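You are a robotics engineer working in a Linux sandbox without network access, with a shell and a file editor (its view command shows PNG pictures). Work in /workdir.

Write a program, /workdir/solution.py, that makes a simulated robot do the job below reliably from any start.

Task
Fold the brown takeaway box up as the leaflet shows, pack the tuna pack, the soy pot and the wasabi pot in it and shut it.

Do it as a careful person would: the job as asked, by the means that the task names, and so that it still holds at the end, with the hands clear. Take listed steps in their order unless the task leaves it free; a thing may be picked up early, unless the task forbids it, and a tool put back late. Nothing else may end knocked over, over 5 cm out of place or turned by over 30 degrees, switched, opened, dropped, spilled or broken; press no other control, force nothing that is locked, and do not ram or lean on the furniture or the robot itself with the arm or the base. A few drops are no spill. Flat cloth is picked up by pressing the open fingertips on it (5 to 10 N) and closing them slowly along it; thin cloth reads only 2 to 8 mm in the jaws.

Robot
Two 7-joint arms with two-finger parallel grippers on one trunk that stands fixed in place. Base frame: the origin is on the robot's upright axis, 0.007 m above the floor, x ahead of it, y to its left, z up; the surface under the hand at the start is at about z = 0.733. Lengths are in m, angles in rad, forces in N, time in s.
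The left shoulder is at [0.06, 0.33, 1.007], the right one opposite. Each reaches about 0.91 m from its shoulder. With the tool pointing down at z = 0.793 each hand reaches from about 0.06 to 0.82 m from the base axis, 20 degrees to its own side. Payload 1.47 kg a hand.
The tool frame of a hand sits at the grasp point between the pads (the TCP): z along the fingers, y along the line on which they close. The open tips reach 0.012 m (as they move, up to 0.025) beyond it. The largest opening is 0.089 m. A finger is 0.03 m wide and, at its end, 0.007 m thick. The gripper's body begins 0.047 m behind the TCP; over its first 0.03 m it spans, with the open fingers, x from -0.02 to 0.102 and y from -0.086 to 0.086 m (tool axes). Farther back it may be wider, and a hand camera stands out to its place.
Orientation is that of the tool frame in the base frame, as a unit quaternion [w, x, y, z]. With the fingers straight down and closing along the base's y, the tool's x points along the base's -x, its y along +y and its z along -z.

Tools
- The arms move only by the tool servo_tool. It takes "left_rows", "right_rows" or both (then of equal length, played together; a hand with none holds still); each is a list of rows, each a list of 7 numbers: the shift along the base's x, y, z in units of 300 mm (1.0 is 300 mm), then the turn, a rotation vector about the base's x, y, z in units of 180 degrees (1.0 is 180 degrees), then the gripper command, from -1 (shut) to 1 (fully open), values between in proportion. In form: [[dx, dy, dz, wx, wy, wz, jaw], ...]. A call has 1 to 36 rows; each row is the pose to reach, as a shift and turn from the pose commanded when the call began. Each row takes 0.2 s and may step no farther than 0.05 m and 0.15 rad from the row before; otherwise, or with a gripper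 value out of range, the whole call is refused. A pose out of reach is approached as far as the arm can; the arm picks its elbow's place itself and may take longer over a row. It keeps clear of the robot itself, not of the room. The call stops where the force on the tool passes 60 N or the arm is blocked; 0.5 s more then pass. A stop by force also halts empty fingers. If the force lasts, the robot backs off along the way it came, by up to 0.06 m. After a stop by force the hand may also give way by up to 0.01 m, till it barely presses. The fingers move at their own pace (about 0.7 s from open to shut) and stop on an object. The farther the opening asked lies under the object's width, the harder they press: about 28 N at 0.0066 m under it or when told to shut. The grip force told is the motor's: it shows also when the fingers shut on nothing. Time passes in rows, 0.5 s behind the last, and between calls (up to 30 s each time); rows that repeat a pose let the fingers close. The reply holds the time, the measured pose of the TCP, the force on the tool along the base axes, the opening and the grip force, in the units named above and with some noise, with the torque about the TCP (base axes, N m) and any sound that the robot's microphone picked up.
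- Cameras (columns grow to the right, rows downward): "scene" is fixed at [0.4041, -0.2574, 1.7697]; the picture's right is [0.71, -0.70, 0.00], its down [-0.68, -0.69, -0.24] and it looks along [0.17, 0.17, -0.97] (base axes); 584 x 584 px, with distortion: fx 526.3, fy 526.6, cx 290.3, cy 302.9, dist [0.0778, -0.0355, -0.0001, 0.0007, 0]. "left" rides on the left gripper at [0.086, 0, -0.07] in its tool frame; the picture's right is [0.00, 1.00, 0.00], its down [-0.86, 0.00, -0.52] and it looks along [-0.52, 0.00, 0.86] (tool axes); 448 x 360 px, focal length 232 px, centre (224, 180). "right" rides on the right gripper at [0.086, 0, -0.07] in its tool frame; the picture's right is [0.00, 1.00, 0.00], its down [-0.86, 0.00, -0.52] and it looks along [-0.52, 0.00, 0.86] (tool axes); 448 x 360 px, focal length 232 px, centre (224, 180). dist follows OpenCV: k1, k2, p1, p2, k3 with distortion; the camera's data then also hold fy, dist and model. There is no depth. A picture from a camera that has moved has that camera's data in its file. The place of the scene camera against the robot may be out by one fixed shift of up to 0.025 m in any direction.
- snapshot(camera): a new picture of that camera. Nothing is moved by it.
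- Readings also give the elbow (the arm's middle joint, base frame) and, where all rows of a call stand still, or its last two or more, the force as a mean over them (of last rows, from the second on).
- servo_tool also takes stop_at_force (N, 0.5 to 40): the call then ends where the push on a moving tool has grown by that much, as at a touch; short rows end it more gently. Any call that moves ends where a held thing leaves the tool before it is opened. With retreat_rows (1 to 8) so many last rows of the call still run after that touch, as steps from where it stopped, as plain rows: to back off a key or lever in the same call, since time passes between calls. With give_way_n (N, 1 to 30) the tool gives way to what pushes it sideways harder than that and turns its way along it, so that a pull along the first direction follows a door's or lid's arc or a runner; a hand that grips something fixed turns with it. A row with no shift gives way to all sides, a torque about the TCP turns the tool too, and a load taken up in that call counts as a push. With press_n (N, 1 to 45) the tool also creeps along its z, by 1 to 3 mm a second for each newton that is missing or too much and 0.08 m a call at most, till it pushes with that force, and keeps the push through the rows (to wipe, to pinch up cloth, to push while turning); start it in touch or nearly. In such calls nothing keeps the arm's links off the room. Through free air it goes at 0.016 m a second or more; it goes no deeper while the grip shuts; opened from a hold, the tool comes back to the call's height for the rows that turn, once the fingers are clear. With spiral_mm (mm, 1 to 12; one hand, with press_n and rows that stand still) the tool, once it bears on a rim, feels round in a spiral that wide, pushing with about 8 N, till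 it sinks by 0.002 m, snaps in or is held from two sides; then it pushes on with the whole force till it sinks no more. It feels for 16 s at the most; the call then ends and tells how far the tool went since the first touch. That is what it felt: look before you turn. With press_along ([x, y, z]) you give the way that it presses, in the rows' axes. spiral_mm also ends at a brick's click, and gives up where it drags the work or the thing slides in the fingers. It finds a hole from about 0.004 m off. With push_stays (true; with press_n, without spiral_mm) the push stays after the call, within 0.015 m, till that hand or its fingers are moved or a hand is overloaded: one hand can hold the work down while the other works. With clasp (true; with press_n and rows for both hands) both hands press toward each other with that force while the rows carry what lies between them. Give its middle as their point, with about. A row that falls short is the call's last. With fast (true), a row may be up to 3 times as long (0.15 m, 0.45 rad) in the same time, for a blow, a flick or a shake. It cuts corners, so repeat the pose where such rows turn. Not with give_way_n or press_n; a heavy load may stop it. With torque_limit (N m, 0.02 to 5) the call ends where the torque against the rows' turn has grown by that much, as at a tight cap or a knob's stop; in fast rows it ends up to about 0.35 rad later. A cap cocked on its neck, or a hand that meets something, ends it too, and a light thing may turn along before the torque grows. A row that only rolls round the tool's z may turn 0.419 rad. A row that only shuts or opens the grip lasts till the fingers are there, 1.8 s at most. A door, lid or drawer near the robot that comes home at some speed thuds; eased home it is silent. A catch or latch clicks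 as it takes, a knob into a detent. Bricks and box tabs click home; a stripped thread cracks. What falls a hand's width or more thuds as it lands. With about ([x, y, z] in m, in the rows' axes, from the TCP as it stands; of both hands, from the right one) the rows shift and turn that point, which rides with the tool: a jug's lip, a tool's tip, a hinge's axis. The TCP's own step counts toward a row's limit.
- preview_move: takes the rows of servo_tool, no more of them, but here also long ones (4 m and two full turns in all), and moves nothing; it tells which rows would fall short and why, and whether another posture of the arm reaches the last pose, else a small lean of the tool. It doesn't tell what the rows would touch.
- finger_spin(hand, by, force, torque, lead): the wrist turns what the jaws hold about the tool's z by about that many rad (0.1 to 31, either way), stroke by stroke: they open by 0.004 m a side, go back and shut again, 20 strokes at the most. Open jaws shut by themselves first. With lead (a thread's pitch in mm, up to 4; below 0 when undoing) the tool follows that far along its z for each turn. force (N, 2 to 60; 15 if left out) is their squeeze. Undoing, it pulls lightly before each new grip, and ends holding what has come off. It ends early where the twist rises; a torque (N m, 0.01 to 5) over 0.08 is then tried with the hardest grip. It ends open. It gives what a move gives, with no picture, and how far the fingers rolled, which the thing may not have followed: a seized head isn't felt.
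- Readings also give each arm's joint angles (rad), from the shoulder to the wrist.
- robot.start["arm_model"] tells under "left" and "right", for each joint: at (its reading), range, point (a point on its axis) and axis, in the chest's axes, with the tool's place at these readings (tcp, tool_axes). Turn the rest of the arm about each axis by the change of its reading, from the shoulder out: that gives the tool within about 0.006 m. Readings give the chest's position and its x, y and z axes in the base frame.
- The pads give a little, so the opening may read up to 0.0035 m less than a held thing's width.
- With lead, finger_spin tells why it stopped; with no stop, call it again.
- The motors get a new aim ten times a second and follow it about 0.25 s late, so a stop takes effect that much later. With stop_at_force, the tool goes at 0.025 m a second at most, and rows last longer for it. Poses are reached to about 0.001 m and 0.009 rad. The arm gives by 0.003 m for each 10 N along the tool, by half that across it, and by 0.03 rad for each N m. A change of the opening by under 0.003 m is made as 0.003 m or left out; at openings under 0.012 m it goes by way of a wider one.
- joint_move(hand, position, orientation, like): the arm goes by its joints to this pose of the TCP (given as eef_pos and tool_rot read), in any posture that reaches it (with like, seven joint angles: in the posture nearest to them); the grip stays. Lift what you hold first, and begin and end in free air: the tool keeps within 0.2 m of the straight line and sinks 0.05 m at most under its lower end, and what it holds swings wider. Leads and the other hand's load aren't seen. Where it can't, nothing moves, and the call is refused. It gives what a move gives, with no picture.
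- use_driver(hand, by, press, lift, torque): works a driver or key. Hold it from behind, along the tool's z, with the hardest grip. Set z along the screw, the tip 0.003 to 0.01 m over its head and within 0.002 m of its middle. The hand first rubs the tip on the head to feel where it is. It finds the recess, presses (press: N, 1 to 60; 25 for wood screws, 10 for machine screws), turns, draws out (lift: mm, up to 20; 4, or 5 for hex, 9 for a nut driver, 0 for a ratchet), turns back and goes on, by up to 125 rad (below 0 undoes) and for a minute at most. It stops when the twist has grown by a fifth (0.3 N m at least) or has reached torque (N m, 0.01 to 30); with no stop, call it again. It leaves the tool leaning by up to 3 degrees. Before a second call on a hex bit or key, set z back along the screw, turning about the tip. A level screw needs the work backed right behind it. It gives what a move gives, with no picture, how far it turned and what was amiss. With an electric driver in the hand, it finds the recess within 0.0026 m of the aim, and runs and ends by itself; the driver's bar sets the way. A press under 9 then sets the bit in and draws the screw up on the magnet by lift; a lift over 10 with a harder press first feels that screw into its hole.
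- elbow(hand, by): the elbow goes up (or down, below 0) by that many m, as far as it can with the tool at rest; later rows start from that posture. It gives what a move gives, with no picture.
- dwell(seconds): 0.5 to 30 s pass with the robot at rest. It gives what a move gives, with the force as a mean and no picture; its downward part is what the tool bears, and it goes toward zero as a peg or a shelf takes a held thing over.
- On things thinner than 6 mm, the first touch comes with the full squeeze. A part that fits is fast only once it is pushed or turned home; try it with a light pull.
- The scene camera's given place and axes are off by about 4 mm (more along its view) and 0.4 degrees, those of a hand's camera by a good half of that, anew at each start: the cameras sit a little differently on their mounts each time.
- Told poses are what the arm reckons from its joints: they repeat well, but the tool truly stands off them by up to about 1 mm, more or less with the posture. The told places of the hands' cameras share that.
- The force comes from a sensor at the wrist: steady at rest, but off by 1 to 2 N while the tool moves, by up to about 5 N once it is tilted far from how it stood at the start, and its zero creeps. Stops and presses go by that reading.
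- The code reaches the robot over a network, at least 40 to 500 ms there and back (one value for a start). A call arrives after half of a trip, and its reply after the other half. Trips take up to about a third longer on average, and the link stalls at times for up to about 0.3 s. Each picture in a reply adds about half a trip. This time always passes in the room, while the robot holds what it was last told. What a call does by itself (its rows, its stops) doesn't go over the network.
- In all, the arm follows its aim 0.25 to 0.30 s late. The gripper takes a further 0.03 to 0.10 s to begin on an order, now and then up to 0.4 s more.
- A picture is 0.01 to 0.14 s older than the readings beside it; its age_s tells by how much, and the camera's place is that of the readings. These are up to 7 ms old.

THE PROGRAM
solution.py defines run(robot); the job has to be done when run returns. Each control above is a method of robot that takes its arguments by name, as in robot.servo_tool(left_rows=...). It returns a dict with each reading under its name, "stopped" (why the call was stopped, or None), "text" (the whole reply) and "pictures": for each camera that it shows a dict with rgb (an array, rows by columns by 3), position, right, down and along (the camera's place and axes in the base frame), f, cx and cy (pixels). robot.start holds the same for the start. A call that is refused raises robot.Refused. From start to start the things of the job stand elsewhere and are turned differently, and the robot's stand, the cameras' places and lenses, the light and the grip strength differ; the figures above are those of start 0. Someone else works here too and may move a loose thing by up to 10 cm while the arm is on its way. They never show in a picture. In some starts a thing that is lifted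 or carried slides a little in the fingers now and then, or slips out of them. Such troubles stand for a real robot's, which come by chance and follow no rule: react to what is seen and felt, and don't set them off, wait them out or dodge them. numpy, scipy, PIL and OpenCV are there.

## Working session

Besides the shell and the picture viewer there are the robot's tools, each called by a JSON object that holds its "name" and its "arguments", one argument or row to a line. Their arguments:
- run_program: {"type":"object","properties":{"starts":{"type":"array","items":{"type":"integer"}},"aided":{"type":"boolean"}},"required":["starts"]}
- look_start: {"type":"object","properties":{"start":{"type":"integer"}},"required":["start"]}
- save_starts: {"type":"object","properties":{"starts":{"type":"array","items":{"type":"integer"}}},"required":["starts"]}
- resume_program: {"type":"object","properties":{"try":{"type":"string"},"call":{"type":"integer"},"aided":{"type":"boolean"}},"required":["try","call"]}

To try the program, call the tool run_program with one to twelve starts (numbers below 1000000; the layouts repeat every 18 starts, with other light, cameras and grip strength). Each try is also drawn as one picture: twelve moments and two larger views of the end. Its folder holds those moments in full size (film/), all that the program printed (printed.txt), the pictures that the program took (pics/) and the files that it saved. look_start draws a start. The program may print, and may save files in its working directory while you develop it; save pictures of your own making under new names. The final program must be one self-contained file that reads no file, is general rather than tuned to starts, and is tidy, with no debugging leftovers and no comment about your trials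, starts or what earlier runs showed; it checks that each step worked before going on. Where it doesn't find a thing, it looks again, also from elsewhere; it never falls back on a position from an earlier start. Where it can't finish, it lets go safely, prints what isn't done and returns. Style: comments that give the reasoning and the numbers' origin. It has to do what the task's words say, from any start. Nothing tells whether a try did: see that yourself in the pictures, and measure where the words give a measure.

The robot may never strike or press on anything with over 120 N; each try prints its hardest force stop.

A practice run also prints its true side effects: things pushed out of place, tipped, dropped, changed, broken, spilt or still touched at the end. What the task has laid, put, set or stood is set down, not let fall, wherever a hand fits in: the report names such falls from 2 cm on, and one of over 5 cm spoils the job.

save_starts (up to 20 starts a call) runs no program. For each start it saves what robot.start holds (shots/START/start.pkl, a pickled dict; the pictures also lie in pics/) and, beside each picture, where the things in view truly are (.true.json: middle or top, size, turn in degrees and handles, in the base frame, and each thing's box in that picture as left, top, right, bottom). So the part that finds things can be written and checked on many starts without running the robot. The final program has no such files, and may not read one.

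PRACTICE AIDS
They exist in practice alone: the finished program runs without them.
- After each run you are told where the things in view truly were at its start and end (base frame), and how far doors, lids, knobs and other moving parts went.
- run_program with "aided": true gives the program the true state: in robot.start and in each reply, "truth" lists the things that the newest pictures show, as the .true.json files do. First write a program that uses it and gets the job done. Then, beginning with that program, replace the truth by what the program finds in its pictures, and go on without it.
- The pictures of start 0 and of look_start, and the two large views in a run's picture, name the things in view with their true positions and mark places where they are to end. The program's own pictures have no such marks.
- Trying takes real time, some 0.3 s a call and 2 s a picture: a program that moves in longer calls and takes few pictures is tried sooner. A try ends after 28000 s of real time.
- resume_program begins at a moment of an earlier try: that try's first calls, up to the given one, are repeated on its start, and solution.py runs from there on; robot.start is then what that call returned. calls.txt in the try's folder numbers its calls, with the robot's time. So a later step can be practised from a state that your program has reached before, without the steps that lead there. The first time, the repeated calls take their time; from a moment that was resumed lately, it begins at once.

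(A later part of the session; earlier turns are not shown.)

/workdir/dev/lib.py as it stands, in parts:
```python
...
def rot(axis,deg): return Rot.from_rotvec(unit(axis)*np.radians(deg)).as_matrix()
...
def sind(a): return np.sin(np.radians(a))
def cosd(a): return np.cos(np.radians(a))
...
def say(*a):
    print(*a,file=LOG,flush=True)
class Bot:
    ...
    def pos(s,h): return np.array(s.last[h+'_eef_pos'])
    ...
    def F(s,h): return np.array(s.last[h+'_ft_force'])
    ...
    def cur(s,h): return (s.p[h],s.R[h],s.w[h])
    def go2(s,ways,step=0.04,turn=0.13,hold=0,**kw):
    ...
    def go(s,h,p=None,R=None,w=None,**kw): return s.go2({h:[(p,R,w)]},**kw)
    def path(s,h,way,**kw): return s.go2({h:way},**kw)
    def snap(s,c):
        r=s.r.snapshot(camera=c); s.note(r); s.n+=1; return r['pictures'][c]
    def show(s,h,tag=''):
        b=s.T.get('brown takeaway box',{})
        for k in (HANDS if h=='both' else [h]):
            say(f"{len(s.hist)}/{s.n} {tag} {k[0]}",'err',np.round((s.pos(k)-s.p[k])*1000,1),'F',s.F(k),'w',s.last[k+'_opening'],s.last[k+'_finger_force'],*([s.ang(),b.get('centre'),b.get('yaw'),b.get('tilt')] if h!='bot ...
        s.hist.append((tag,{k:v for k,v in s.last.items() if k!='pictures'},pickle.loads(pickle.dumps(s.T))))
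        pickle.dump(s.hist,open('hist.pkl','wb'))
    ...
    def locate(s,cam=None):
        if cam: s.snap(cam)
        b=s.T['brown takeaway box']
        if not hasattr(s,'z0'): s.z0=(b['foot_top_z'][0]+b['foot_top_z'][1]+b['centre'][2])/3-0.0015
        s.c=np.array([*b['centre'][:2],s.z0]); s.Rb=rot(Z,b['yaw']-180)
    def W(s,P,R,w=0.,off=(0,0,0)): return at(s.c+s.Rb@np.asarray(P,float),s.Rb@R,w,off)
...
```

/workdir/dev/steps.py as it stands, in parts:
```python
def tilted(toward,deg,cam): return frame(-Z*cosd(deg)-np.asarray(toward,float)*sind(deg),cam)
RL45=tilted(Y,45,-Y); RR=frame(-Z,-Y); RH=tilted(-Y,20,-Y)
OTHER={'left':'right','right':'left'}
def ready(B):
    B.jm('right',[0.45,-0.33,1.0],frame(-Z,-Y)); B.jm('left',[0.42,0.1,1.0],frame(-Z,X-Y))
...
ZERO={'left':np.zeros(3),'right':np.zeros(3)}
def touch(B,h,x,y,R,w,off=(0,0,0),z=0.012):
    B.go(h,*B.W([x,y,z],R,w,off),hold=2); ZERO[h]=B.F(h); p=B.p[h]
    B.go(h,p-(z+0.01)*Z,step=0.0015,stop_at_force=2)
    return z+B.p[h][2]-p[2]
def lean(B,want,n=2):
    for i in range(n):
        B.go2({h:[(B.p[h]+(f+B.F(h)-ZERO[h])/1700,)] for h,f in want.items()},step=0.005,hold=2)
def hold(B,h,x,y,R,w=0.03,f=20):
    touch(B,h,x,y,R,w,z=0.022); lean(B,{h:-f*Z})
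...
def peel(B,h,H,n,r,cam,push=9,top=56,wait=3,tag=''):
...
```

```bash
cd /workdir && cat dev/lib.py && cat dev/steps.py && cat dev/e7.py && cat L
```

```text
import numpy as np, cv2, pickle, time, re
from scipy.spatial.transform import Rotation as Rot
np.set_printoptions(precision=4, suppress=True, linewidth=170)
HANDS=('left','right')
def unit(v):
    v=np.asarray(v,float); return v/np.linalg.norm(v)
def rot(axis,deg): return Rot.from_rotvec(unit(axis)*np.radians(deg)).as_matrix()
def frame(z,x):
    z=unit(z); x=np.asarray(x,float); x=unit(x-z*(x@z)); return np.column_stack([x,np.cross(z,x),z])
def quat2R(q): return Rot.from_quat([q[1],q[2],q[3],q[0]]).as_matrix()
def R2quat(R):
    q=Rot.from_matrix(R).as_quat(); return [float(q[3]),float(q[0]),float(q[1]),float(q[2])]
def sind(a): return np.sin(np.radians(a))
def cosd(a): return np.cos(np.radians(a))
X,Y,Z=np.eye(3)
DOWN=frame(-Z,-X)
def jaw(w): return float(np.clip(w/0.089*2-1,-1,1))
def tip(w): return 0.0125+np.sqrt(0.055**2-(w/2-0.009)**2)-0.042
def at(P,R,w=0.,off=(0,0,0)):
    return (np.asarray(P,float)-R@(np.asarray(off,float)+[0,0,tip(w)]),R,w)
def low(R,w):
    """how far the lowest corner of the tips lies under their middle"""
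    return abs(R[2,0])*0.012+abs(R[2,1])*(w/2+0.006)
LOG=open('log.txt','w')
def say(*a):
    print(*a,file=LOG,flush=True)
class Bot:
    def __init__(s,robot):
        s.r=robot; s.last=robot.start; s.T={}; s.hist=[]
        s.p={};s.R={};s.w={}; s.n=0
        for h in HANDS:
            s.sync(h); s.w[h]=s.last[h+'_opening'] if s.last[h+'_finger_force']<15 else 0.
        s.note(robot.start)
    def note(s,rep):
        for t in s.T.values(): t['old']=True
        for t in rep.get('truth',[]):
            s.T[t['name'].replace('brown takeaway box ','')]=dict(t)
    def sync(s,h):
        s.p[h]=np.array(s.last[h+'_eef_pos']); s.R[h]=quat2R(s.last[h+'_tool_rot'])
    def pos(s,h): return np.array(s.last[h+'_eef_pos'])
    def ori(s,h): return quat2R(s.last[h+'_tool_rot'])
    def F(s,h): return np.array(s.last[h+'_ft_force'])
    def play(s,paths,solo=False,**kw):
        n=max(len(v) for v in paths.values())
        moving=list(paths)
        paths={h:list(v)+[v[-1]]*(n-len(v)) for h,v in paths.items()}
        if not solo:
            for h in HANDS: paths.setdefault(h,[s.cur(h)]*n)
        while n>0:
            a={}
            k=max(s.nrows(s.cur(h),v[0],0.049,0.149) for h,v in paths.items())
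            if k>1:
                paths={h:s.seg(s.cur(h),v[0],k)+v[1:] for h,v in paths.items()}; n+=k-1
            for h,v in paths.items():
                a[h+'_rows']=[[*map(float,(p-s.p[h])/0.3),*map(float,Rot.from_matrix(R@s.R[h].T).as_rotvec()/np.pi),jaw(w)] for p,R,w in v[:36]]
            s.last=s.r.servo_tool(**a,**kw); s.note(s.last); s.n+=1
            done=min(n,36); st=s.last['stopped'] or ''
            odd=[l for l in s.last['text'].split('\n') if not l.startswith(('t:','left_','right_','chest','left joints allow','right joints allow'))]
            short=any('out of reach' in l for l in odd)
            m=re.search(r'in row (\d+)',st)
            if m: done=int(m.group(1))
            for h,v in paths.items():
                s.p[h],s.R[h],s.w[h]=v[done-1]
                if 'measured one' in st or (h in moving and (st or short or 'press_n' in kw or 'give_way_n' in kw)): s.sync(h)
            odd=[l for l in odd if 'as much as was asked' not in l]
            if odd: say('   !',s.n,[l[:260] for l in odd])
            if short or (st and 'held thing' not in st):
                s.ok=False
                if short: say({h:s.last[h+'_joint angles'] for h in HANDS}); raise SystemError('short')
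                return s.last
            if st: done-=1
            paths={h:v[done:] for h,v in paths.items()}; n-=done
        s.ok=True
        return s.last
    def seg(s,a,b,n):
        rv=Rot.from_matrix(b[1]@a[1].T).as_rotvec()
        return [(a[0]+(b[0]-a[0])*t,Rot.from_rotvec(rv*t).as_matrix()@a[1],a[2]+(b[2]-a[2])*t) for t in np.arange(1,n+1)/n]
    def nrows(s,a,b,step,turn):
        return max(1,int(np.ceil(max(np.linalg.norm(b[0]-a[0])/step,np.linalg.norm(Rot.from_matrix(b[1]@a[1].T).as_rotvec())/turn)-1e-9)))
    def cur(s,h): return (s.p[h],s.R[h],s.w[h])
    def go2(s,ways,step=0.04,turn=0.13,hold=0,**kw):
        cur={h:s.cur(h) for h in ways}; out={h:[] for h in ways}
        for i in range(max(len(v) for v in ways.values())):
            nx={}
            for h,v in ways.items():
                t=v[min(i,len(v)-1)]; t=tuple(t)+(None,)*(3-len(t))
                nx[h]=tuple(c if x is None else (np.asarray(x,float) if k<2 else x) for k,(c,x) in enumerate(zip(cur[h],t)))
            n=max(s.nrows(cur[h],nx[h],step,turn) for h in ways)
            for h in ways: out[h]+=s.seg(cur[h],nx[h],n)
            cur=nx
        for h in ways: out[h]+=[out[h][-1]]*hold
        return s.play(out,**kw)
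    def go(s,h,p=None,R=None,w=None,**kw): return s.go2({h:[(p,R,w)]},**kw)
    def path(s,h,way,**kw): return s.go2({h:way},**kw)
    def snap(s,c):
        r=s.r.snapshot(camera=c); s.note(r); s.n+=1; return r['pictures'][c]
    def show(s,h,tag=''):
        b=s.T.get('brown takeaway box',{})
        for k in (HANDS if h=='both' else [h]):
            say(f"{len(s.hist)}/{s.n} {tag} {k[0]}",'err',np.round((s.pos(k)-s.p[k])*1000,1),'F',s.F(k),'w',s.last[k+'_opening'],s.last[k+'_finger_force'],*([s.ang(),b.get('centre'),b.get('yaw'),b.get('tilt')] if h!='both' or k=='right' else []))
        s.hist.append((tag,{k:v for k,v in s.last.items() if k!='pictures'},pickle.loads(pickle.dumps(s.T))))
        pickle.dump(s.hist,open('hist.pkl','wb'))
    def box(s):
        b=s.T['brown takeaway box']; return np.array(b['centre']),rot(Z,b['yaw'])
    def ang(s): return ' '.join(f"{''.join(w[0] for w in k.split())}{'~' if t.get('old') else '='}{t['now']:.0f}" for k,t in sorted(s.T.items()) if 'now' in t and abs(t['now'])>1.5)
    def jm(s,h,p,R,w=None):
        sg=1 if h=='right' else -1
        az=np.arctan2(p[1]+sg*0.33,p[0]-0.06); rel=(np.arctan2(R[1,0],R[0,0])-az+np.pi)%(2*np.pi)-np.pi
        s.last=s.r.joint_move(hand=h,position=list(map(float,p)),orientation=R2quat(R),like=[float(sg*az),0.2,0,1.9,0,1.0,float(-sg*rel)]); s.n+=1
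        s.sync(h); say('jm',h,s.last[h+'_joint angles'],s.last['stopped'],s.last['t'])
    def locate(s,cam=None):
        if cam: s.snap(cam)
        b=s.T['brown takeaway box']
        if not hasattr(s,'z0'): s.z0=(b['foot_top_z'][0]+b['foot_top_z'][1]+b['centre'][2])/3-0.0015
        s.c=np.array([*b['centre'][:2],s.z0]); s.Rb=rot(Z,b['yaw']-180)
    def W(s,P,R,w=0.,off=(0,0,0)): return at(s.c+s.Rb@np.asarray(P,float),s.Rb@R,w,off)
def shift(pose,d): return (pose[0]+d,)+tuple(pose[1:])
def tilted(toward,deg,cam): return frame(-Z*cosd(deg)-np.asarray(toward,float)*sind(deg),cam)
RL45=tilted(Y,45,-Y); RR=frame(-Z,-Y); RH=tilted(-Y,20,-Y)
OTHER={'left':'right','right':'left'}
def ready(B):
    B.jm('right',[0.45,-0.33,1.0],frame(-Z,-Y)); B.jm('left',[0.42,0.1,1.0],frame(-Z,X-Y))
def J(B): say({h:B.last[h+'_joint angles'] for h in HANDS})
ZERO={'left':np.zeros(3),'right':np.zeros(3)}
def touch(B,h,x,y,R,w,off=(0,0,0),z=0.012):
    B.go(h,*B.W([x,y,z],R,w,off),hold=2); ZERO[h]=B.F(h); p=B.p[h]
    B.go(h,p-(z+0.01)*Z,step=0.0015,stop_at_force=2)
    return z+B.p[h][2]-p[2]
def lean(B,want,n=2):
    for i in range(n):
        B.go2({h:[(B.p[h]+(f+B.F(h)-ZERO[h])/1700,)] for h,f in want.items()},step=0.005,hold=2)
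def hold(B,h,x,y,R,w=0.03,f=20):
    touch(B,h,x,y,R,w,z=0.022); lean(B,{h:-f*Z})
def turn(pose,H,axis,deg,roll=1.):
    return (H+rot(axis,deg)@(pose[0]-H),rot(axis,deg*roll)@pose[1],pose[2])
def peel(B,h,H,n,r,cam,push=9,top=56,wait=3,tag=''):
    H=np.array([*H,0.]); nw=B.Rb@n; o=OTHER[h]
    R=tilted(n,0,cam); w=0.; off=(0,-np.sign(R[:,1]@n)*0.007,0)
    E=H+n*(r+0.005)
    B.go(h,*B.W(E+0.07*Z,R,w,off))
    dz=touch(B,h,*E[:2],R,w,off,z=0.006)
    B.go(h,B.p[h]-0.007*nw-0.0015*Z,step=0.004,hold=1); keep=B.cur(o)
    lean(B,{h:-push*nw-2*Z,o:push*nw*0.6-22*Z},2); B.show('both',tag+' push')
    q=r-(B.pos(h)-B.p[h])@nw; C=B.p[h]-q*nw; out=[]
    def e(a): return cosd(a)*nw+sind(a)*Z
    for a in np.linspace(0,top,8)[1:]:
        B.go(h,C+q*e(a),step=0.015,hold=1); F=B.F(h)-ZERO[h]
        out.append('%.0f:%.1f/%.1f'%(a,-F@e(a+90),F@e(a)))
        if F@e(a)<1: break
        q-=(push-F@e(a))/1700
    say(tag,*out); B.show('both',tag+' top')
    B.go(h,C+q*e(a),hold=wait*5); B.show(h,tag+' held')
    B.path(h,[(C+q*e(b),) for b in np.linspace(a,a*0.4,4)],step=0.03)
    B.go2({h:[(B.p[h]+0.025*nw,)],o:[keep]},step=0.008,hold=1); B.show(h,tag+' free')
def bend(B,h,H,n,r,cam,peak,wait=4,tag=''):
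    H=np.array([*H,0.]); R=tilted(n,10,cam); off=(0,-np.sign(R[:,1]@n)*0.007,0); q=0.75*r
    def P(s,z): return B.W(H+n*s+Z*z,R,0.,off)
    def O(a): return P(q*cosd(a)+0.0015*sind(a),0.0015+q*sind(a)-0.0015*cosd(a))
    aa=np.linspace(7,peak,14)
    B.path(h,[P(r+0.015,r+0.015),P(r+0.015,0.005)])
    B.path(h,[O(a) for a in aa],step=0.008,hold=int(wait*5)); B.show('both',tag+' peak')
    B.path(h,[O(a) for a in np.linspace(peak,60,5)]+[P(0.025,r+0.02)],step=0.015); B.show(h,tag+' rest')
def ear(B,h,sx,sy,R,peak=140,tag=''):
    hx,hy=np.abs(R[:2,:2])@[0.015,0.007]; q=0.042
    def P(u,v,z=0.03): return B.W([sx*(0.091+u),sy*(0.088+v),z],R)
    def O(a): return P(-q*sind(a)+hx*np.clip(2*cosd(a),-1,1),q*cosd(a)+(hy+0.0015)*np.clip(2*sind(a),0,1))
    B.path(h,[P(hx+0.02,q,0.08),P(hx+0.02,q)])
    B.path(h,[O(a) for a in np.linspace(0,peak,14)],step=0.01,hold=20); B.show(h,tag+' peak')
    B.path(h,[O(a) for a in np.linspace(peak,70,5)]+[shift(O(70),0.05*Z)],step=0.02); B.show(h,tag+' rest')
def up(B,h,d=0.04): B.go(h,B.pos(h)+d*Z)
def sides(B):
    RS=rot(Z,30)@RL45
    B.go2({'left':[B.W([-0.108,0,0.15],RS,0.0)],'right':[B.W([0.13,-0.03,0.15],RR,0.05)]})
    hold(B,'left',-0.108,0,RS,w=0.)
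    peel(B,'right',(-0.0865,0.),X,0.2245,-Y,tag='cross')
    B.go('left',B.pos('left')+0.03*Z,step=0.01); B.go('right',B.p['right']-0.12*Y+0.03*Z); B.locate()
    B.path('left',[B.W([-0.1,0,0.06],RS),B.W([0.04,0,0.04],RL45,0.03)])
    B.go('right',*B.W([-0.15,-0.12,0.1],RR))
    hold(B,'left',0.04,0,RL45); B.locate()
    bend(B,'right',(-0.0865,-0.02),-X,0.0515,-Y,140,tag='near side')
    B.go2({'left':[(B.pos('left')+0.03*Z,),B.W([0.04,0.03,0.09],RL45,0.05)],'right':[B.W([-0.12,-0.12,0.09],RR),B.W([0.11,-0.12,0.09],RR)]}); B.locate()
    RP=rot(Y,-15)@tilted(Y,30,-Y)
    B.path('left',[B.W([-0.105,0.055,0.08],RP,0.05)])
    hold(B,'right',0.108,-0.04,tilted(-Y,20,-Y),w=0.); B.locate()
    B.path('left',[B.W([-0.093,0.03,0.025],RP,0.04)]); B.go('left',w=0.,hold=4); B.show('left','pinch')
    H=B.c+B.Rb@[0.0865,0,0.0015]; g=B.cur('left')
    B.path('left',[turn(g,H,B.Rb@Y,a,0.4) for a in np.linspace(0,50,10)],hold=10); B.show('both','swing')
    B.path('left',[turn(g,H,B.Rb@Y,a,0.4) for a in np.linspace(50,25,4)]);
    B.go2({'left':[turn(g,H,B.Rb@Y,a,0.4) for a in np.linspace(25,0,5)],'right':[(B.pos('right')+z*Z,) for z in np.linspace(0,0.03,5)]}); B.show('both','down')
    B.go('left',w=0.04,hold=3); B.locate()
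    B.go2({'left':[B.W([-0.105,0.055,0.08],RP,0.04),B.W([-0.04,0,0.07],RL45,0.03)],'right':[B.W([0.14,-0.02,0.07],RR)]})
    hold(B,'left',-0.04,0,RL45); B.locate()
    bend(B,'right',(0.0865,-0.02),X,0.0515,-Y,140,tag='far side')
    up(B,'left',0.03); B.locate()
def ears(B):
    hold(B,'left',0,0.04,RL45,w=0.06)
    for s in (1,-1): B.locate(); ear(B,'right',s,-1,tilted(-Y,10,-Y),tag='back ear')
    RE=tilted(Y,10,X)
    up(B,'left'); B.go('left',*B.W([0,0.13,0.1],RL45,0.06))
    B.go2({'left':[B.W([0.05,0.15,0.1],RE)],'right':[B.W([0,-0.04,0.09],RH,0.06)]})
    hold(B,'right',0,-0.04,RH,w=0.06)
    for s in (1,-1): B.locate(); ear(B,'left',s,1,RE,tag='front ear')
def run(robot):
    B=Bot(robot); B.locate(); ready(B)
    sides(B); ears(B); J(B); B.snap('scene'); B.snap('right'); B.show('right')
#!/bin/bash
n=$(ls runs | tail -1 | cut -c1-3); for d in runs/${n}_*; do echo $d; grep -v -e 'held thing' -e '^jm' $d/log.txt | grep -e "${1:-.}" | cut -c1-${2:-220}; done
```

View /workdir/v/leaf.png

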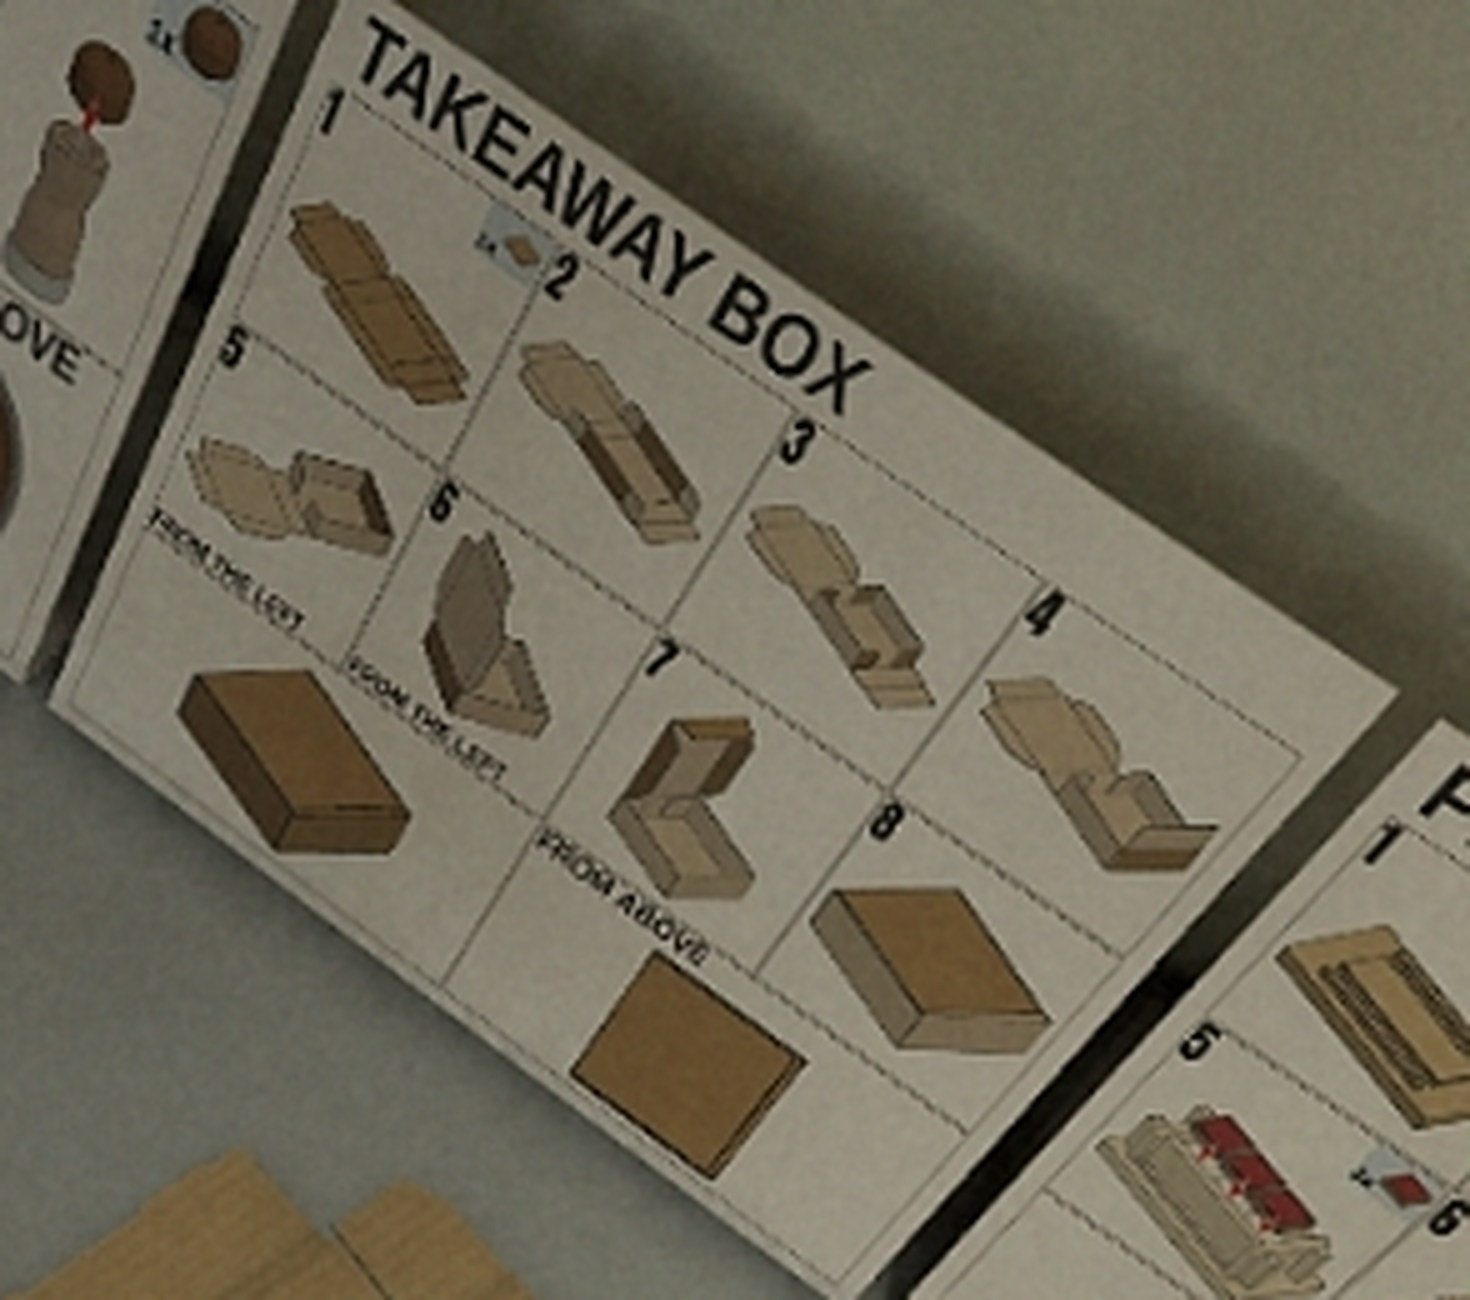

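View /workdir/start0/pics/000_scene.png

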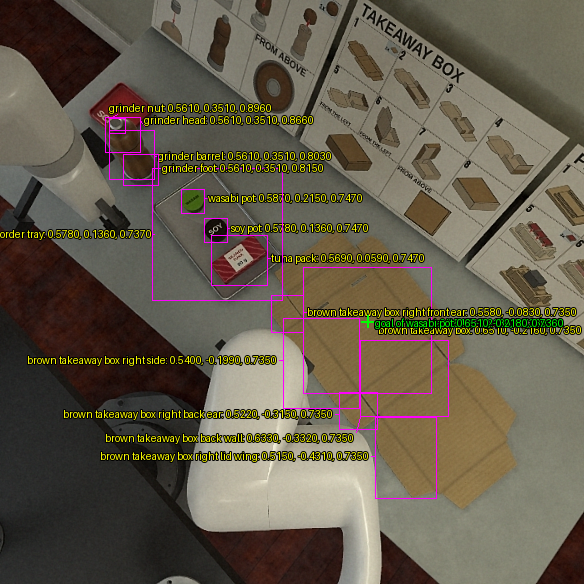

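```bash
cd /workdir && python3 - <<'E'
import re
s=open('dev/steps.py').read()
a=s.index('def peel'); b=s.index('def bend')
s=s[:a]+'''def peel(B,h,H,n,r,cam,push=11,top=56,wait=3,tag='',steps=5):
    H=np.array([*H,0.]); nw=B.Rb@n; o=OTHER[h]
    R=tilted(n,3.5,cam); w=0.08; off=(0,np.sign(R[:,1]@n)*w/2,0)
    E=H+n*(r+0.005)
    B.go(h,*B.W(E+0.07*Z,R,w,off))
    dz=touch(B,h,*E[:2],R,w,off,z=0.006)
    B.go(h,B.p[h]-0.007*nw-0.0005*Z,step=0.004,hold=1); keep=B.cur(o)
    lean(B,{h:-push*nw-2*Z,o:push*nw*0.6-22*Z},2); B.show('both',tag+' push')
    q=r-(B.pos(h)-B.p[h])@nw; C=B.p[h]-q*nw; out=[]
    def e(a): return cosd(a)*nw+sind(a)*Z
    lead=[(B.p[h]+z*Z,) for z in (0.002,0.005,0.01)]
    for a in np.linspace(0,top,steps+1)[1:]:
        B.path(h,lead+[(C+q*e(b),) for b in (a-top/steps/2,a)],step=0.015); lead=[]; F=B.F(h)-ZERO[h]
        out.append('%.0f:%.1f/%.1f'%(a,-F@e(a+90),F@e(a)))
        if F@e(a)<1: break
        q-=(push-F@e(a))/1700
    say(tag,*out); B.show('both',tag+' top')
    B.go(h,C+q*e(a),hold=wait*5); B.show(h,tag+' held')
    B.path(h,[(C+q*e(b),) for b in np.linspace(a,a*0.4,4)],step=0.03)
    B.go2({h:[(B.p[h]+0.025*nw,)],o:[keep]},step=0.008,hold=1); B.show(h,tag+' free')
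'''+s[b:]
open('dev/steps.py','w').write(s)
E
cat > dev/e9.py <<'E'
def run(robot):
    B=Bot(robot); B.locate(); ready(B)
    RS=rot(Z,30)@RL45
    B.go2({'left':[B.W([-0.108,0,0.15],RS,0.0)],'right':[B.W([0.13,-0.03,0.15],RR,0.05)]})
    hold(B,'left',-0.108,0,RS,w=0.)
    peel(B,'right',(-0.0865,0.),X,0.2245,-Y,tag='cross')
    B.go('left',B.pos('left')+0.03*Z,step=0.01); B.snap('scene'); B.show('left','end')
E
cat dev/lib.py dev/steps.py dev/e9.py > solution.py
```

```text
(no output)
```

{"name": "run_program", "arguments": {
  "starts": [1,64,19],
  "aided": true
}}

```text
start 1: the program ran to its end; ended at 48 s after 23 calls; force stops 0; side effects: none; picture: runs/025_start1/film.png
truly, at the start (base frame, m): brown takeaway box middle [0.523, -0.13, 0.746], turned 177.0 degrees; tuna pack middle [0.501, 0.191, 0.758], turned 39.0 degrees; brown takeaway box inside top [0.523, -0.132, 0.747], turned 177.0 degrees; soy pot middle [0.457, 0.244, 0.759], turned 39.0 degrees; wasabi pot middle [0.412, 0.3, 0.759], turned 39.0 degrees; grinder nut middle [0.415, 0.442, 0.911], turned -87.0 degrees; grinder head middle [0.415, 0.442, 0.88], turned -87.0 degrees; brown takeaway box right side middle [0.411, -0.125, 0.746], turned to 0.0 degrees (shut 90.0, open 0.0); grinder barrel middle [0.415, 0.442, 0.816], turned -87.0 degrees; brown takeaway box right back ear middle [0.406, -0.241, 0.746], turned to 0.1 degrees (shut 90.0, open 0.0); brown takeaway box back wall middle [0.518, -0.247, 0.746], turned to 0.0 degrees (shut 90.0, open 0.0); brown takeaway box right front ear middle [0.417, -0.007, 0.746], turned to -0.0 degrees (shut 90.0, open 0.0); order tray middle [0.457, 0.244, 0.748], turned 39.0 degrees; brown takeaway box front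 wall middle [0.529, -0.013, 0.746], turned to 0.1 degrees (shut 90.0, open 0.0); grinder foot middle [0.415, 0.442, 0.828], turned -87.0 degrees; brown takeaway box wall top middle [0.531, 0.016, 0.746], turned to 0.0 degrees (shut 90.0, open 0.0)
truly, at the end (base frame, m): brown takeaway box middle [0.524, -0.13, 0.746], turned 177.0 degrees; tuna pack middle [0.501, 0.191, 0.758], turned 39.0 degrees; brown takeaway box inside top [0.524, -0.132, 0.747], turned 177.0 degrees; soy pot middle [0.457, 0.244, 0.759], turned 39.0 degrees; wasabi pot middle [0.412, 0.3, 0.759], turned 39.0 degrees; brown takeaway box right side middle [0.412, -0.125, 0.75], turned to 9.8 degrees (shut 90.0, open 0.0); brown takeaway box left side middle [0.636, -0.135, 0.747], turned to 1.3 degrees (shut 90.0, open 0.0); brown takeaway box right front ear middle [0.418, -0.008, 0.75], turned to 0.0 degrees (shut 90.0, open 0.0); brown takeaway box right back ear middle [0.407, -0.242, 0.75], turned to 0.1 degrees (shut 90.0, open 0.0); brown takeaway box left front ear middle [0.641, -0.018, 0.747], turned to 0.1 degrees (shut 90.0, open 0.0); brown takeaway box left back ear middle [0.63, -0.252, 0.747], turned to 0.0 degrees (shut 90.0, open 0.0); brown takeaway box front wall middle [0.529, -0.013, 0.746], turned to 0.2 degrees (shut 90.0, open 0.0); brown takeaway box back wall middle [0.518, -0.247, 0.746], turned to 0.8 degrees (shut 90.0, open 0.0); brown takeaway box wall top middle [0.531, 0.016, 0.746], turned to -0.0 degrees (shut 90.0, open 0.0); brown takeaway box inner wall middle [0.532, 0.044, 0.746], turned to -0.0 degrees (shut 90.0, open 0.0); box leaflet middle [0.802, 0.043, 0.877], turned -87.0 degrees
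truly, parts that move: brown takeaway box right side turns from 90 (shut) to 0 (open) degrees: 0 at the start, 0 to 41.9 on the way, 9.8 at the end; brown takeaway box right back ear turns from 90 (shut) to 0 (open) degrees: 0.1 at the start, 0.1 to 0.1 on the way, 0.1 at the end; brown takeaway box back wall turns from 90 (shut) to 0 (open) degrees: 0 at the start, 0 to 14 on the way, 0.8 at the end; brown takeaway box right front ear turns from 90 (shut) to 0 (open) degrees: -0 at the start, -0 to -0 on the way, 0 at the end; brown takeaway box front wall turns from 90 (shut) to 0 (open) degrees: 0.1 at the start, 0.1 to 2.5 on the way, 0.2 at the end; brown takeaway box wall top turns from 90 (shut) to 0 (open) degrees: 0 at the start, 0 to 0 on the way, -0 at the end; brown takeaway box right lid wing turns from 90 (shut) to 0 (open) degrees: 0 at the start, 0 to 1.5 on the way, 1.4 at the end; brown takeaway box lid turns from 90 (shut) to 0 (open) degrees: -0 at the start, -0 to -0 on the way, -0 at the end

start 64: the program ran to its end; ended at 44 s after 22 calls; force stops 0; side effects: none; picture: runs/025_start64/film.png
truly, at the start (base frame, m): brown takeaway box middle [0.492, -0.196, 0.746], turned -180.0 degrees; tuna pack middle [0.492, 0.07, 0.759], turned 14.0 degrees; brown takeaway box inside top [0.492, -0.198, 0.747], turned -180.0 degrees; soy pot middle [0.476, 0.136, 0.759], turned 14.0 degrees; wasabi pot middle [0.459, 0.204, 0.759], turned 14.0 degrees; brown takeaway box back wall middle [0.493, -0.314, 0.746], turned to 0.0 degrees (shut 90.0, open 0.0); brown takeaway box left back ear middle [0.605, -0.313, 0.746], turned to 0.1 degrees (shut 90.0, open 0.0); brown takeaway box right back ear middle [0.381, -0.313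, 0.746], turned to 0.1 degrees (shut 90.0, open 0.0); brown takeaway box left side middle [0.605, -0.196, 0.746], turned to 0.0 degrees (shut 90.0, open 0.0); brown takeaway box right side middle [0.38, -0.196, 0.746], turned to 0.0 degrees (shut 90.0, open 0.0); brown takeaway box lid middle [0.493, -0.426, 0.746], turned to -0.0 degrees (shut 90.0, open 0.0); grinder nut middle [0.461, 0.352, 0.902], turned -87.0 degrees; brown takeaway box left lid wing middle [0.595, -0.429, 0.746], turned to 0.0 degrees (shut 90.0, open 0.0); brown takeaway box right lid wing middle [0.391, -0.429, 0.746], turned to 0.0 degrees (shut 90.0, open 0.0); grinder head middle [0.461, 0.352, 0.873], turned -87.0 degrees; brown takeaway box front wall middle [0.492, -0.079, 0.746], turned to 0.1 degrees (shut 90.0, open 0.0)
truly, at the end (base frame, m): brown takeaway box middle [0.493, -0.196, 0.746], turned -180.0 degrees; tuna pack middle [0.492, 0.07, 0.759], turned 14.0 degrees; brown takeaway box inside top [0.493, -0.198, 0.747], turned -180.0 degrees; soy pot middle [0.476, 0.136, 0.759], turned 14.0 degrees; wasabi pot middle [0.459, 0.204, 0.759], turned 14.0 degrees; brown takeaway box right side middle [0.381, -0.197, 0.75], turned to 9.4 degrees (shut 90.0, open 0.0); brown takeaway box left side middle [0.605, -0.196, 0.746], turned to -0.4 degrees (shut 90.0, open 0.0); brown takeaway box right front ear middle [0.38, -0.079, 0.75], turned to 0.1 degrees (shut 90.0, open 0.0); brown takeaway box left back ear middle [0.605, -0.312, 0.746], turned to 0.2 degrees (shut 90.0, open 0.0); brown takeaway box left front ear middle [0.604, -0.078, 0.746], turned to 0.3 degrees (shut 90.0, open 0.0); brown takeaway box front wall middle [0.492, -0.079, 0.746], turned to 0.7 degrees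 (shut 90.0, open 0.0); brown takeaway box back wall middle [0.493, -0.313, 0.746], turned to -0.0 degrees (shut 90.0, open 0.0); brown takeaway box wall top middle [0.492, -0.05, 0.747], turned to -0.1 degrees (shut 90.0, open 0.0); brown takeaway box inner wall middle [0.492, -0.022, 0.747], turned to -0.0 degrees (shut 90.0, open 0.0); brown takeaway box left lid wing middle [0.596, -0.428, 0.746], turned to -0.1 degrees (shut 90.0, open 0.0); brown takeaway box right lid wing middle [0.392, -0.429, 0.746], turned to 1.4 degrees (shut 90.0, open 0.0)
truly, parts that move: brown takeaway box back wall turns from 90 (shut) to 0 (open) degrees: 0 at the start, 0 to 9.6 on the way, -0 at the end; brown takeaway box left back ear turns from 90 (shut) to 0 (open) degrees: 0.1 at the start, -0.4 to 0.2 on the way, 0.2 at the end; brown takeaway box right back ear turns from 90 (shut) to 0 (open) degrees: 0.1 at the start, 0.1 to 0.2 on the way, 0.2 at the end; brown takeaway box left side turns from 90 (shut) to 0 (open) degrees: 0 at the start, -0.4 to 8.1 on the way, -0.4 at the end; brown takeaway box right side turns from 90 (shut) to 0 (open) degrees: 0 at the start, 0 to 31.5 on the way, 9.4 at the end; brown takeaway box lid turns from 90 (shut) to 0 (open) degrees: -0 at the start, -0 to -0 on the way, -0 at the end; brown takeaway box left lid wing turns from 90 (shut) to 0 (open) degrees: 0 at the start, -0.1 to 0 on the way, -0.1 at the end; brown takeaway box right lid wing turns from 90 (shut) to 0 (open) degrees: 0 at the start, 0 to 1.7 on the way, 1.4 at the end

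start 19: the program ran to its end; ended at 47 s after 23 calls; force stops 0; side effects: none; picture: runs/025_start19/film.png
truly, at the start (base frame, m): brown takeaway box middle [0.523, -0.13, 0.746], turned 177.0 degrees; tuna pack middle [0.501, 0.191, 0.758], turned 39.0 degrees; brown takeaway box inside top [0.523, -0.132, 0.747], turned 177.0 degrees; soy pot middle [0.457, 0.244, 0.759], turned 39.0 degrees; wasabi pot middle [0.412, 0.3, 0.759], turned 39.0 degrees; grinder nut middle [0.415, 0.442, 0.911], turned -87.0 degrees; grinder head middle [0.415, 0.442, 0.88], turned -87.0 degrees; brown takeaway box right side middle [0.411, -0.125, 0.746], turned to 0.0 degrees (shut 90.0, open 0.0); order tray middle [0.457, 0.244, 0.748], turned 39.0 degrees; brown takeaway box right front ear middle [0.417, -0.007, 0.746], turned to -0.0 degrees (shut 90.0, open 0.0); grinder barrel middle [0.415, 0.442, 0.816], turned -87.0 degrees; brown takeaway box right back ear middle [0.406, -0.241, 0.746], turned to 0.1 degrees (shut 90.0, open 0.0); brown takeaway box front wall middle [0.529, -0.013, 0.746], turned to 0.1 degrees (shut 90.0, open 0.0); brown takeaway box wall top middle [0.531, 0.016, 0.746], turned to 0.0 degrees (shut 90.0, open 0.0); brown takeaway box inner wall middle [0.532, 0.044, 0.746], turned to 0.0 degrees (shut 90.0, open 0.0); brown takeaway box back wall middle [0.518, -0.247, 0.746], turned to 0.0 degrees (shut 90.0, open 0.0)
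truly, at the end (base frame, m): brown takeaway box middle [0.524, -0.131, 0.746], turned 178.0 degrees; tuna pack middle [0.501, 0.191, 0.758], turned 39.0 degrees; brown takeaway box inside top [0.524, -0.133, 0.747], turned 178.0 degrees; soy pot middle [0.457, 0.244, 0.759], turned 39.0 degrees; wasabi pot middle [0.412, 0.3, 0.759], turned 39.0 degrees; brown takeaway box right side middle [0.414, -0.127, 0.755], turned to 20.7 degrees (shut 90.0, open 0.0); brown takeaway box left side middle [0.636, -0.136, 0.747], turned to 1.2 degrees (shut 90.0, open 0.0); brown takeaway box right front ear middle [0.419, -0.009, 0.755], turned to 0.2 degrees (shut 90.0, open 0.0); brown takeaway box right back ear middle [0.409, -0.243, 0.755], turned to 0.4 degrees (shut 90.0, open 0.0); brown takeaway box left back ear middle [0.631, -0.253, 0.747], turned to 0.0 degrees (shut 90.0, open 0.0); brown takeaway box left front ear middle [0.641, -0.019, 0.747], turned to -0.0 degrees (shut 90.0, open 0.0); brown takeaway box front wall middle [0.529, -0.014, 0.746], turned to 0.7 degrees (shut 90.0, open 0.0); brown takeaway box back wall middle [0.519, -0.249, 0.748], turned to 4.4 degrees (shut 90.0, open 0.0); brown takeaway box wall top middle [0.531, 0.015, 0.747], turned to -0.0 degrees (shut 90.0, open 0.0); brown takeaway box inner wall middle [0.532, 0.043, 0.747], turned to -0.0 degrees (shut 90.0, open 0.0); brown takeaway box left lid wing middle [0.616, -0.368, 0.754], turned to 0.0 degrees (shut 90.0, open 0.0)
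truly, parts that move: brown takeaway box right side turns from 90 (shut) to 0 (open) degrees: 0 at the start, 0 to 52.1 on the way, 20.7 at the end; brown takeaway box right front ear turns from 90 (shut) to 0 (open) degrees: -0 at the start, -0 to 0.2 on the way, 0.2 at the end; brown takeaway box right back ear turns from 90 (shut) to 0 (open) degrees: 0.1 at the start, 0.1 to 0.4 on the way, 0.4 at the end; brown takeaway box front wall turns from 90 (shut) to 0 (open) degrees: 0.1 at the start, 0.1 to 3.1 on the way, 0.7 at the end; brown takeaway box wall top turns from 90 (shut) to 0 (open) degrees: 0 at the start, 0 to 0 on the way, -0 at the end; brown takeaway box inner wall turns from 90 (shut) to 0 (open) degrees: 0 at the start, 0 to 0 on the way, -0 at the end; brown takeaway box back wall turns from 90 (shut) to 0 (open) degrees: 0 at the start, 0 to 21.9 on the way, 4.4 at the end; brown takeaway box right lid wing turns from 90 (shut) to 0 (open) degrees: 0 at the start, 0 to 0 on the way, 0 at the end
```

```bash
cd /workdir && ./L
```

```text
runs/025_start1
0/13 cross push l err [ 1.7 -8.8 23.5] F [-6.   0.8 22.4] w 0.0 22.1
0/13 cross push r err [ 6.4 -1.5  2.4] F [10.5 -0.1  0. ] w 0.0819 5.8  [0.523, -0.13, 0.746] 177.0 0
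cross 11:1.0/9.4 22:1.4/9.7 34:1.7/9.5 45:2.1/9.9 56:-0.3/0.1
1/18 cross top l err [ 1.6 -8.6 23.5] F [-5.8  0.5 22.5] w 0.0 22.4
1/18 cross top r err [ 0.3 -0.1  0.1] F [ 0.  -0.1  0. ] w 0.08 0.1 rs=2 [0.524, -0.13, 0.749] 177.0 2
2/19 cross held r err [ 0.5 -0.1  0.1] F [ 0.1 -0.2  0. ] w 0.08 0.1 rs=2 [0.524, -0.13, 0.749] 177.0 2
3/21 cross free r err [ 0.6 -0.1 -0.6] F [-0.3 -0.1  0. ] w 0.08 0.1 rs=2 [0.524, -0.13, 0.749] 177.0 2
4/23 end l err [ 2.1 -3.9 12.1] F [-0.1 -0.4  2.3] w 0.0 20.2 rs=10 [0.524, -0.13, 0.746] 177.0 0
runs/025_start19
0/13 cross push l err [ 2.8 -9.5 21.9] F [-6.2 -0.9 17.7] w 0.0 16.1
0/13 cross push r err [ 5.8 -1.9  3.1] F [11.2 -0.4 -0.1] w 0.0821 5.7  [0.524, -0.132, 0.746] 177.0 0
cross 11:1.0/10.0 22:1.5/9.6 34:2.0/10.0 45:2.1/10.0 56:2.8/10.3
1/18 cross top l err [ 2.8 -9.4 22.1] F [-5.5 -1.3 17. ] w 0.0 17.0
1/18 cross top r err [ 5.5 -2.1  5.1] F [ 8.  -2.4  7. ] w 0.0823 6.6 bw=22 fw=2 ls=14 rs=52 [0.491, -0.13, 0.815] 177.0 52
2/19 cross held r err [ 5.6 -1.9  5.6] F [ 7.7 -2.5  7.2] w 0.0823 6.5 bw=22 fw=2 ls=14 rs=52 [0.491, -0.13, 0.815] 177.0 53
3/21 cross free r err [ 0.3 -0.6 -0.5] F [-0.1  0.2 -0.2] w 0.0797 0.1 bw=6 fw=2 rs=17 [0.521, -0.132, 0.772] 177.0 17
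4/23 end l err [ 3.3 -3.9 11.1] F [ 0.  -1.5 -0.4] w 0.0 18.3 bw=4 rs=21 [0.524, -0.131, 0.746] 178.0 0
runs/025_start64
0/13 cross push l err [ 0.5 -9.  26.9] F [-6.4  1.9 21. ] w 0.0 18.3
0/13 cross push r err [ 5.8 -1.   2.6] F [11.6  0.6 -0.5] w 0.0827 5.5  [0.492, -0.196, 0.746] -180.0 0
cross 11:1.2/10.2 22:1.7/9.2 34:1.9/10.1 45:0.1/-0.1
1/17 cross top l err [ 1.3 -9.3 26.8] F [-4.6  0.7 20. ] w 0.0 18.0
1/17 cross top r err [ 1.  -0.9 -0.5] F [ 0.   0.  -0.2] w 0.0804 0.0 rlw=2 rs=4 [0.492, -0.196, 0.752] -180.0 4
2/18 cross held r err [ 1.  -0.9 -0.4] F [-0.1 -0.1 -0.2] w 0.0804 0.0 rlw=2 rs=4 [0.492, -0.196, 0.752] -180.0 4
3/20 cross free r err [-0.2 -0.2 -0.3] F [ 0.   0.2 -0.1] w 0.0804 0.0 rlw~2 rs=4 [0.492, -0.196, 0.751] -180.0 4
4/22 end l err [ 2.8 -3.3 13. ] F [ 0.1 -0.3  0.2] w 0.0 19.4 rlw~2 rs=9 [0.493, -0.196, 0.746] -180.0 0
```

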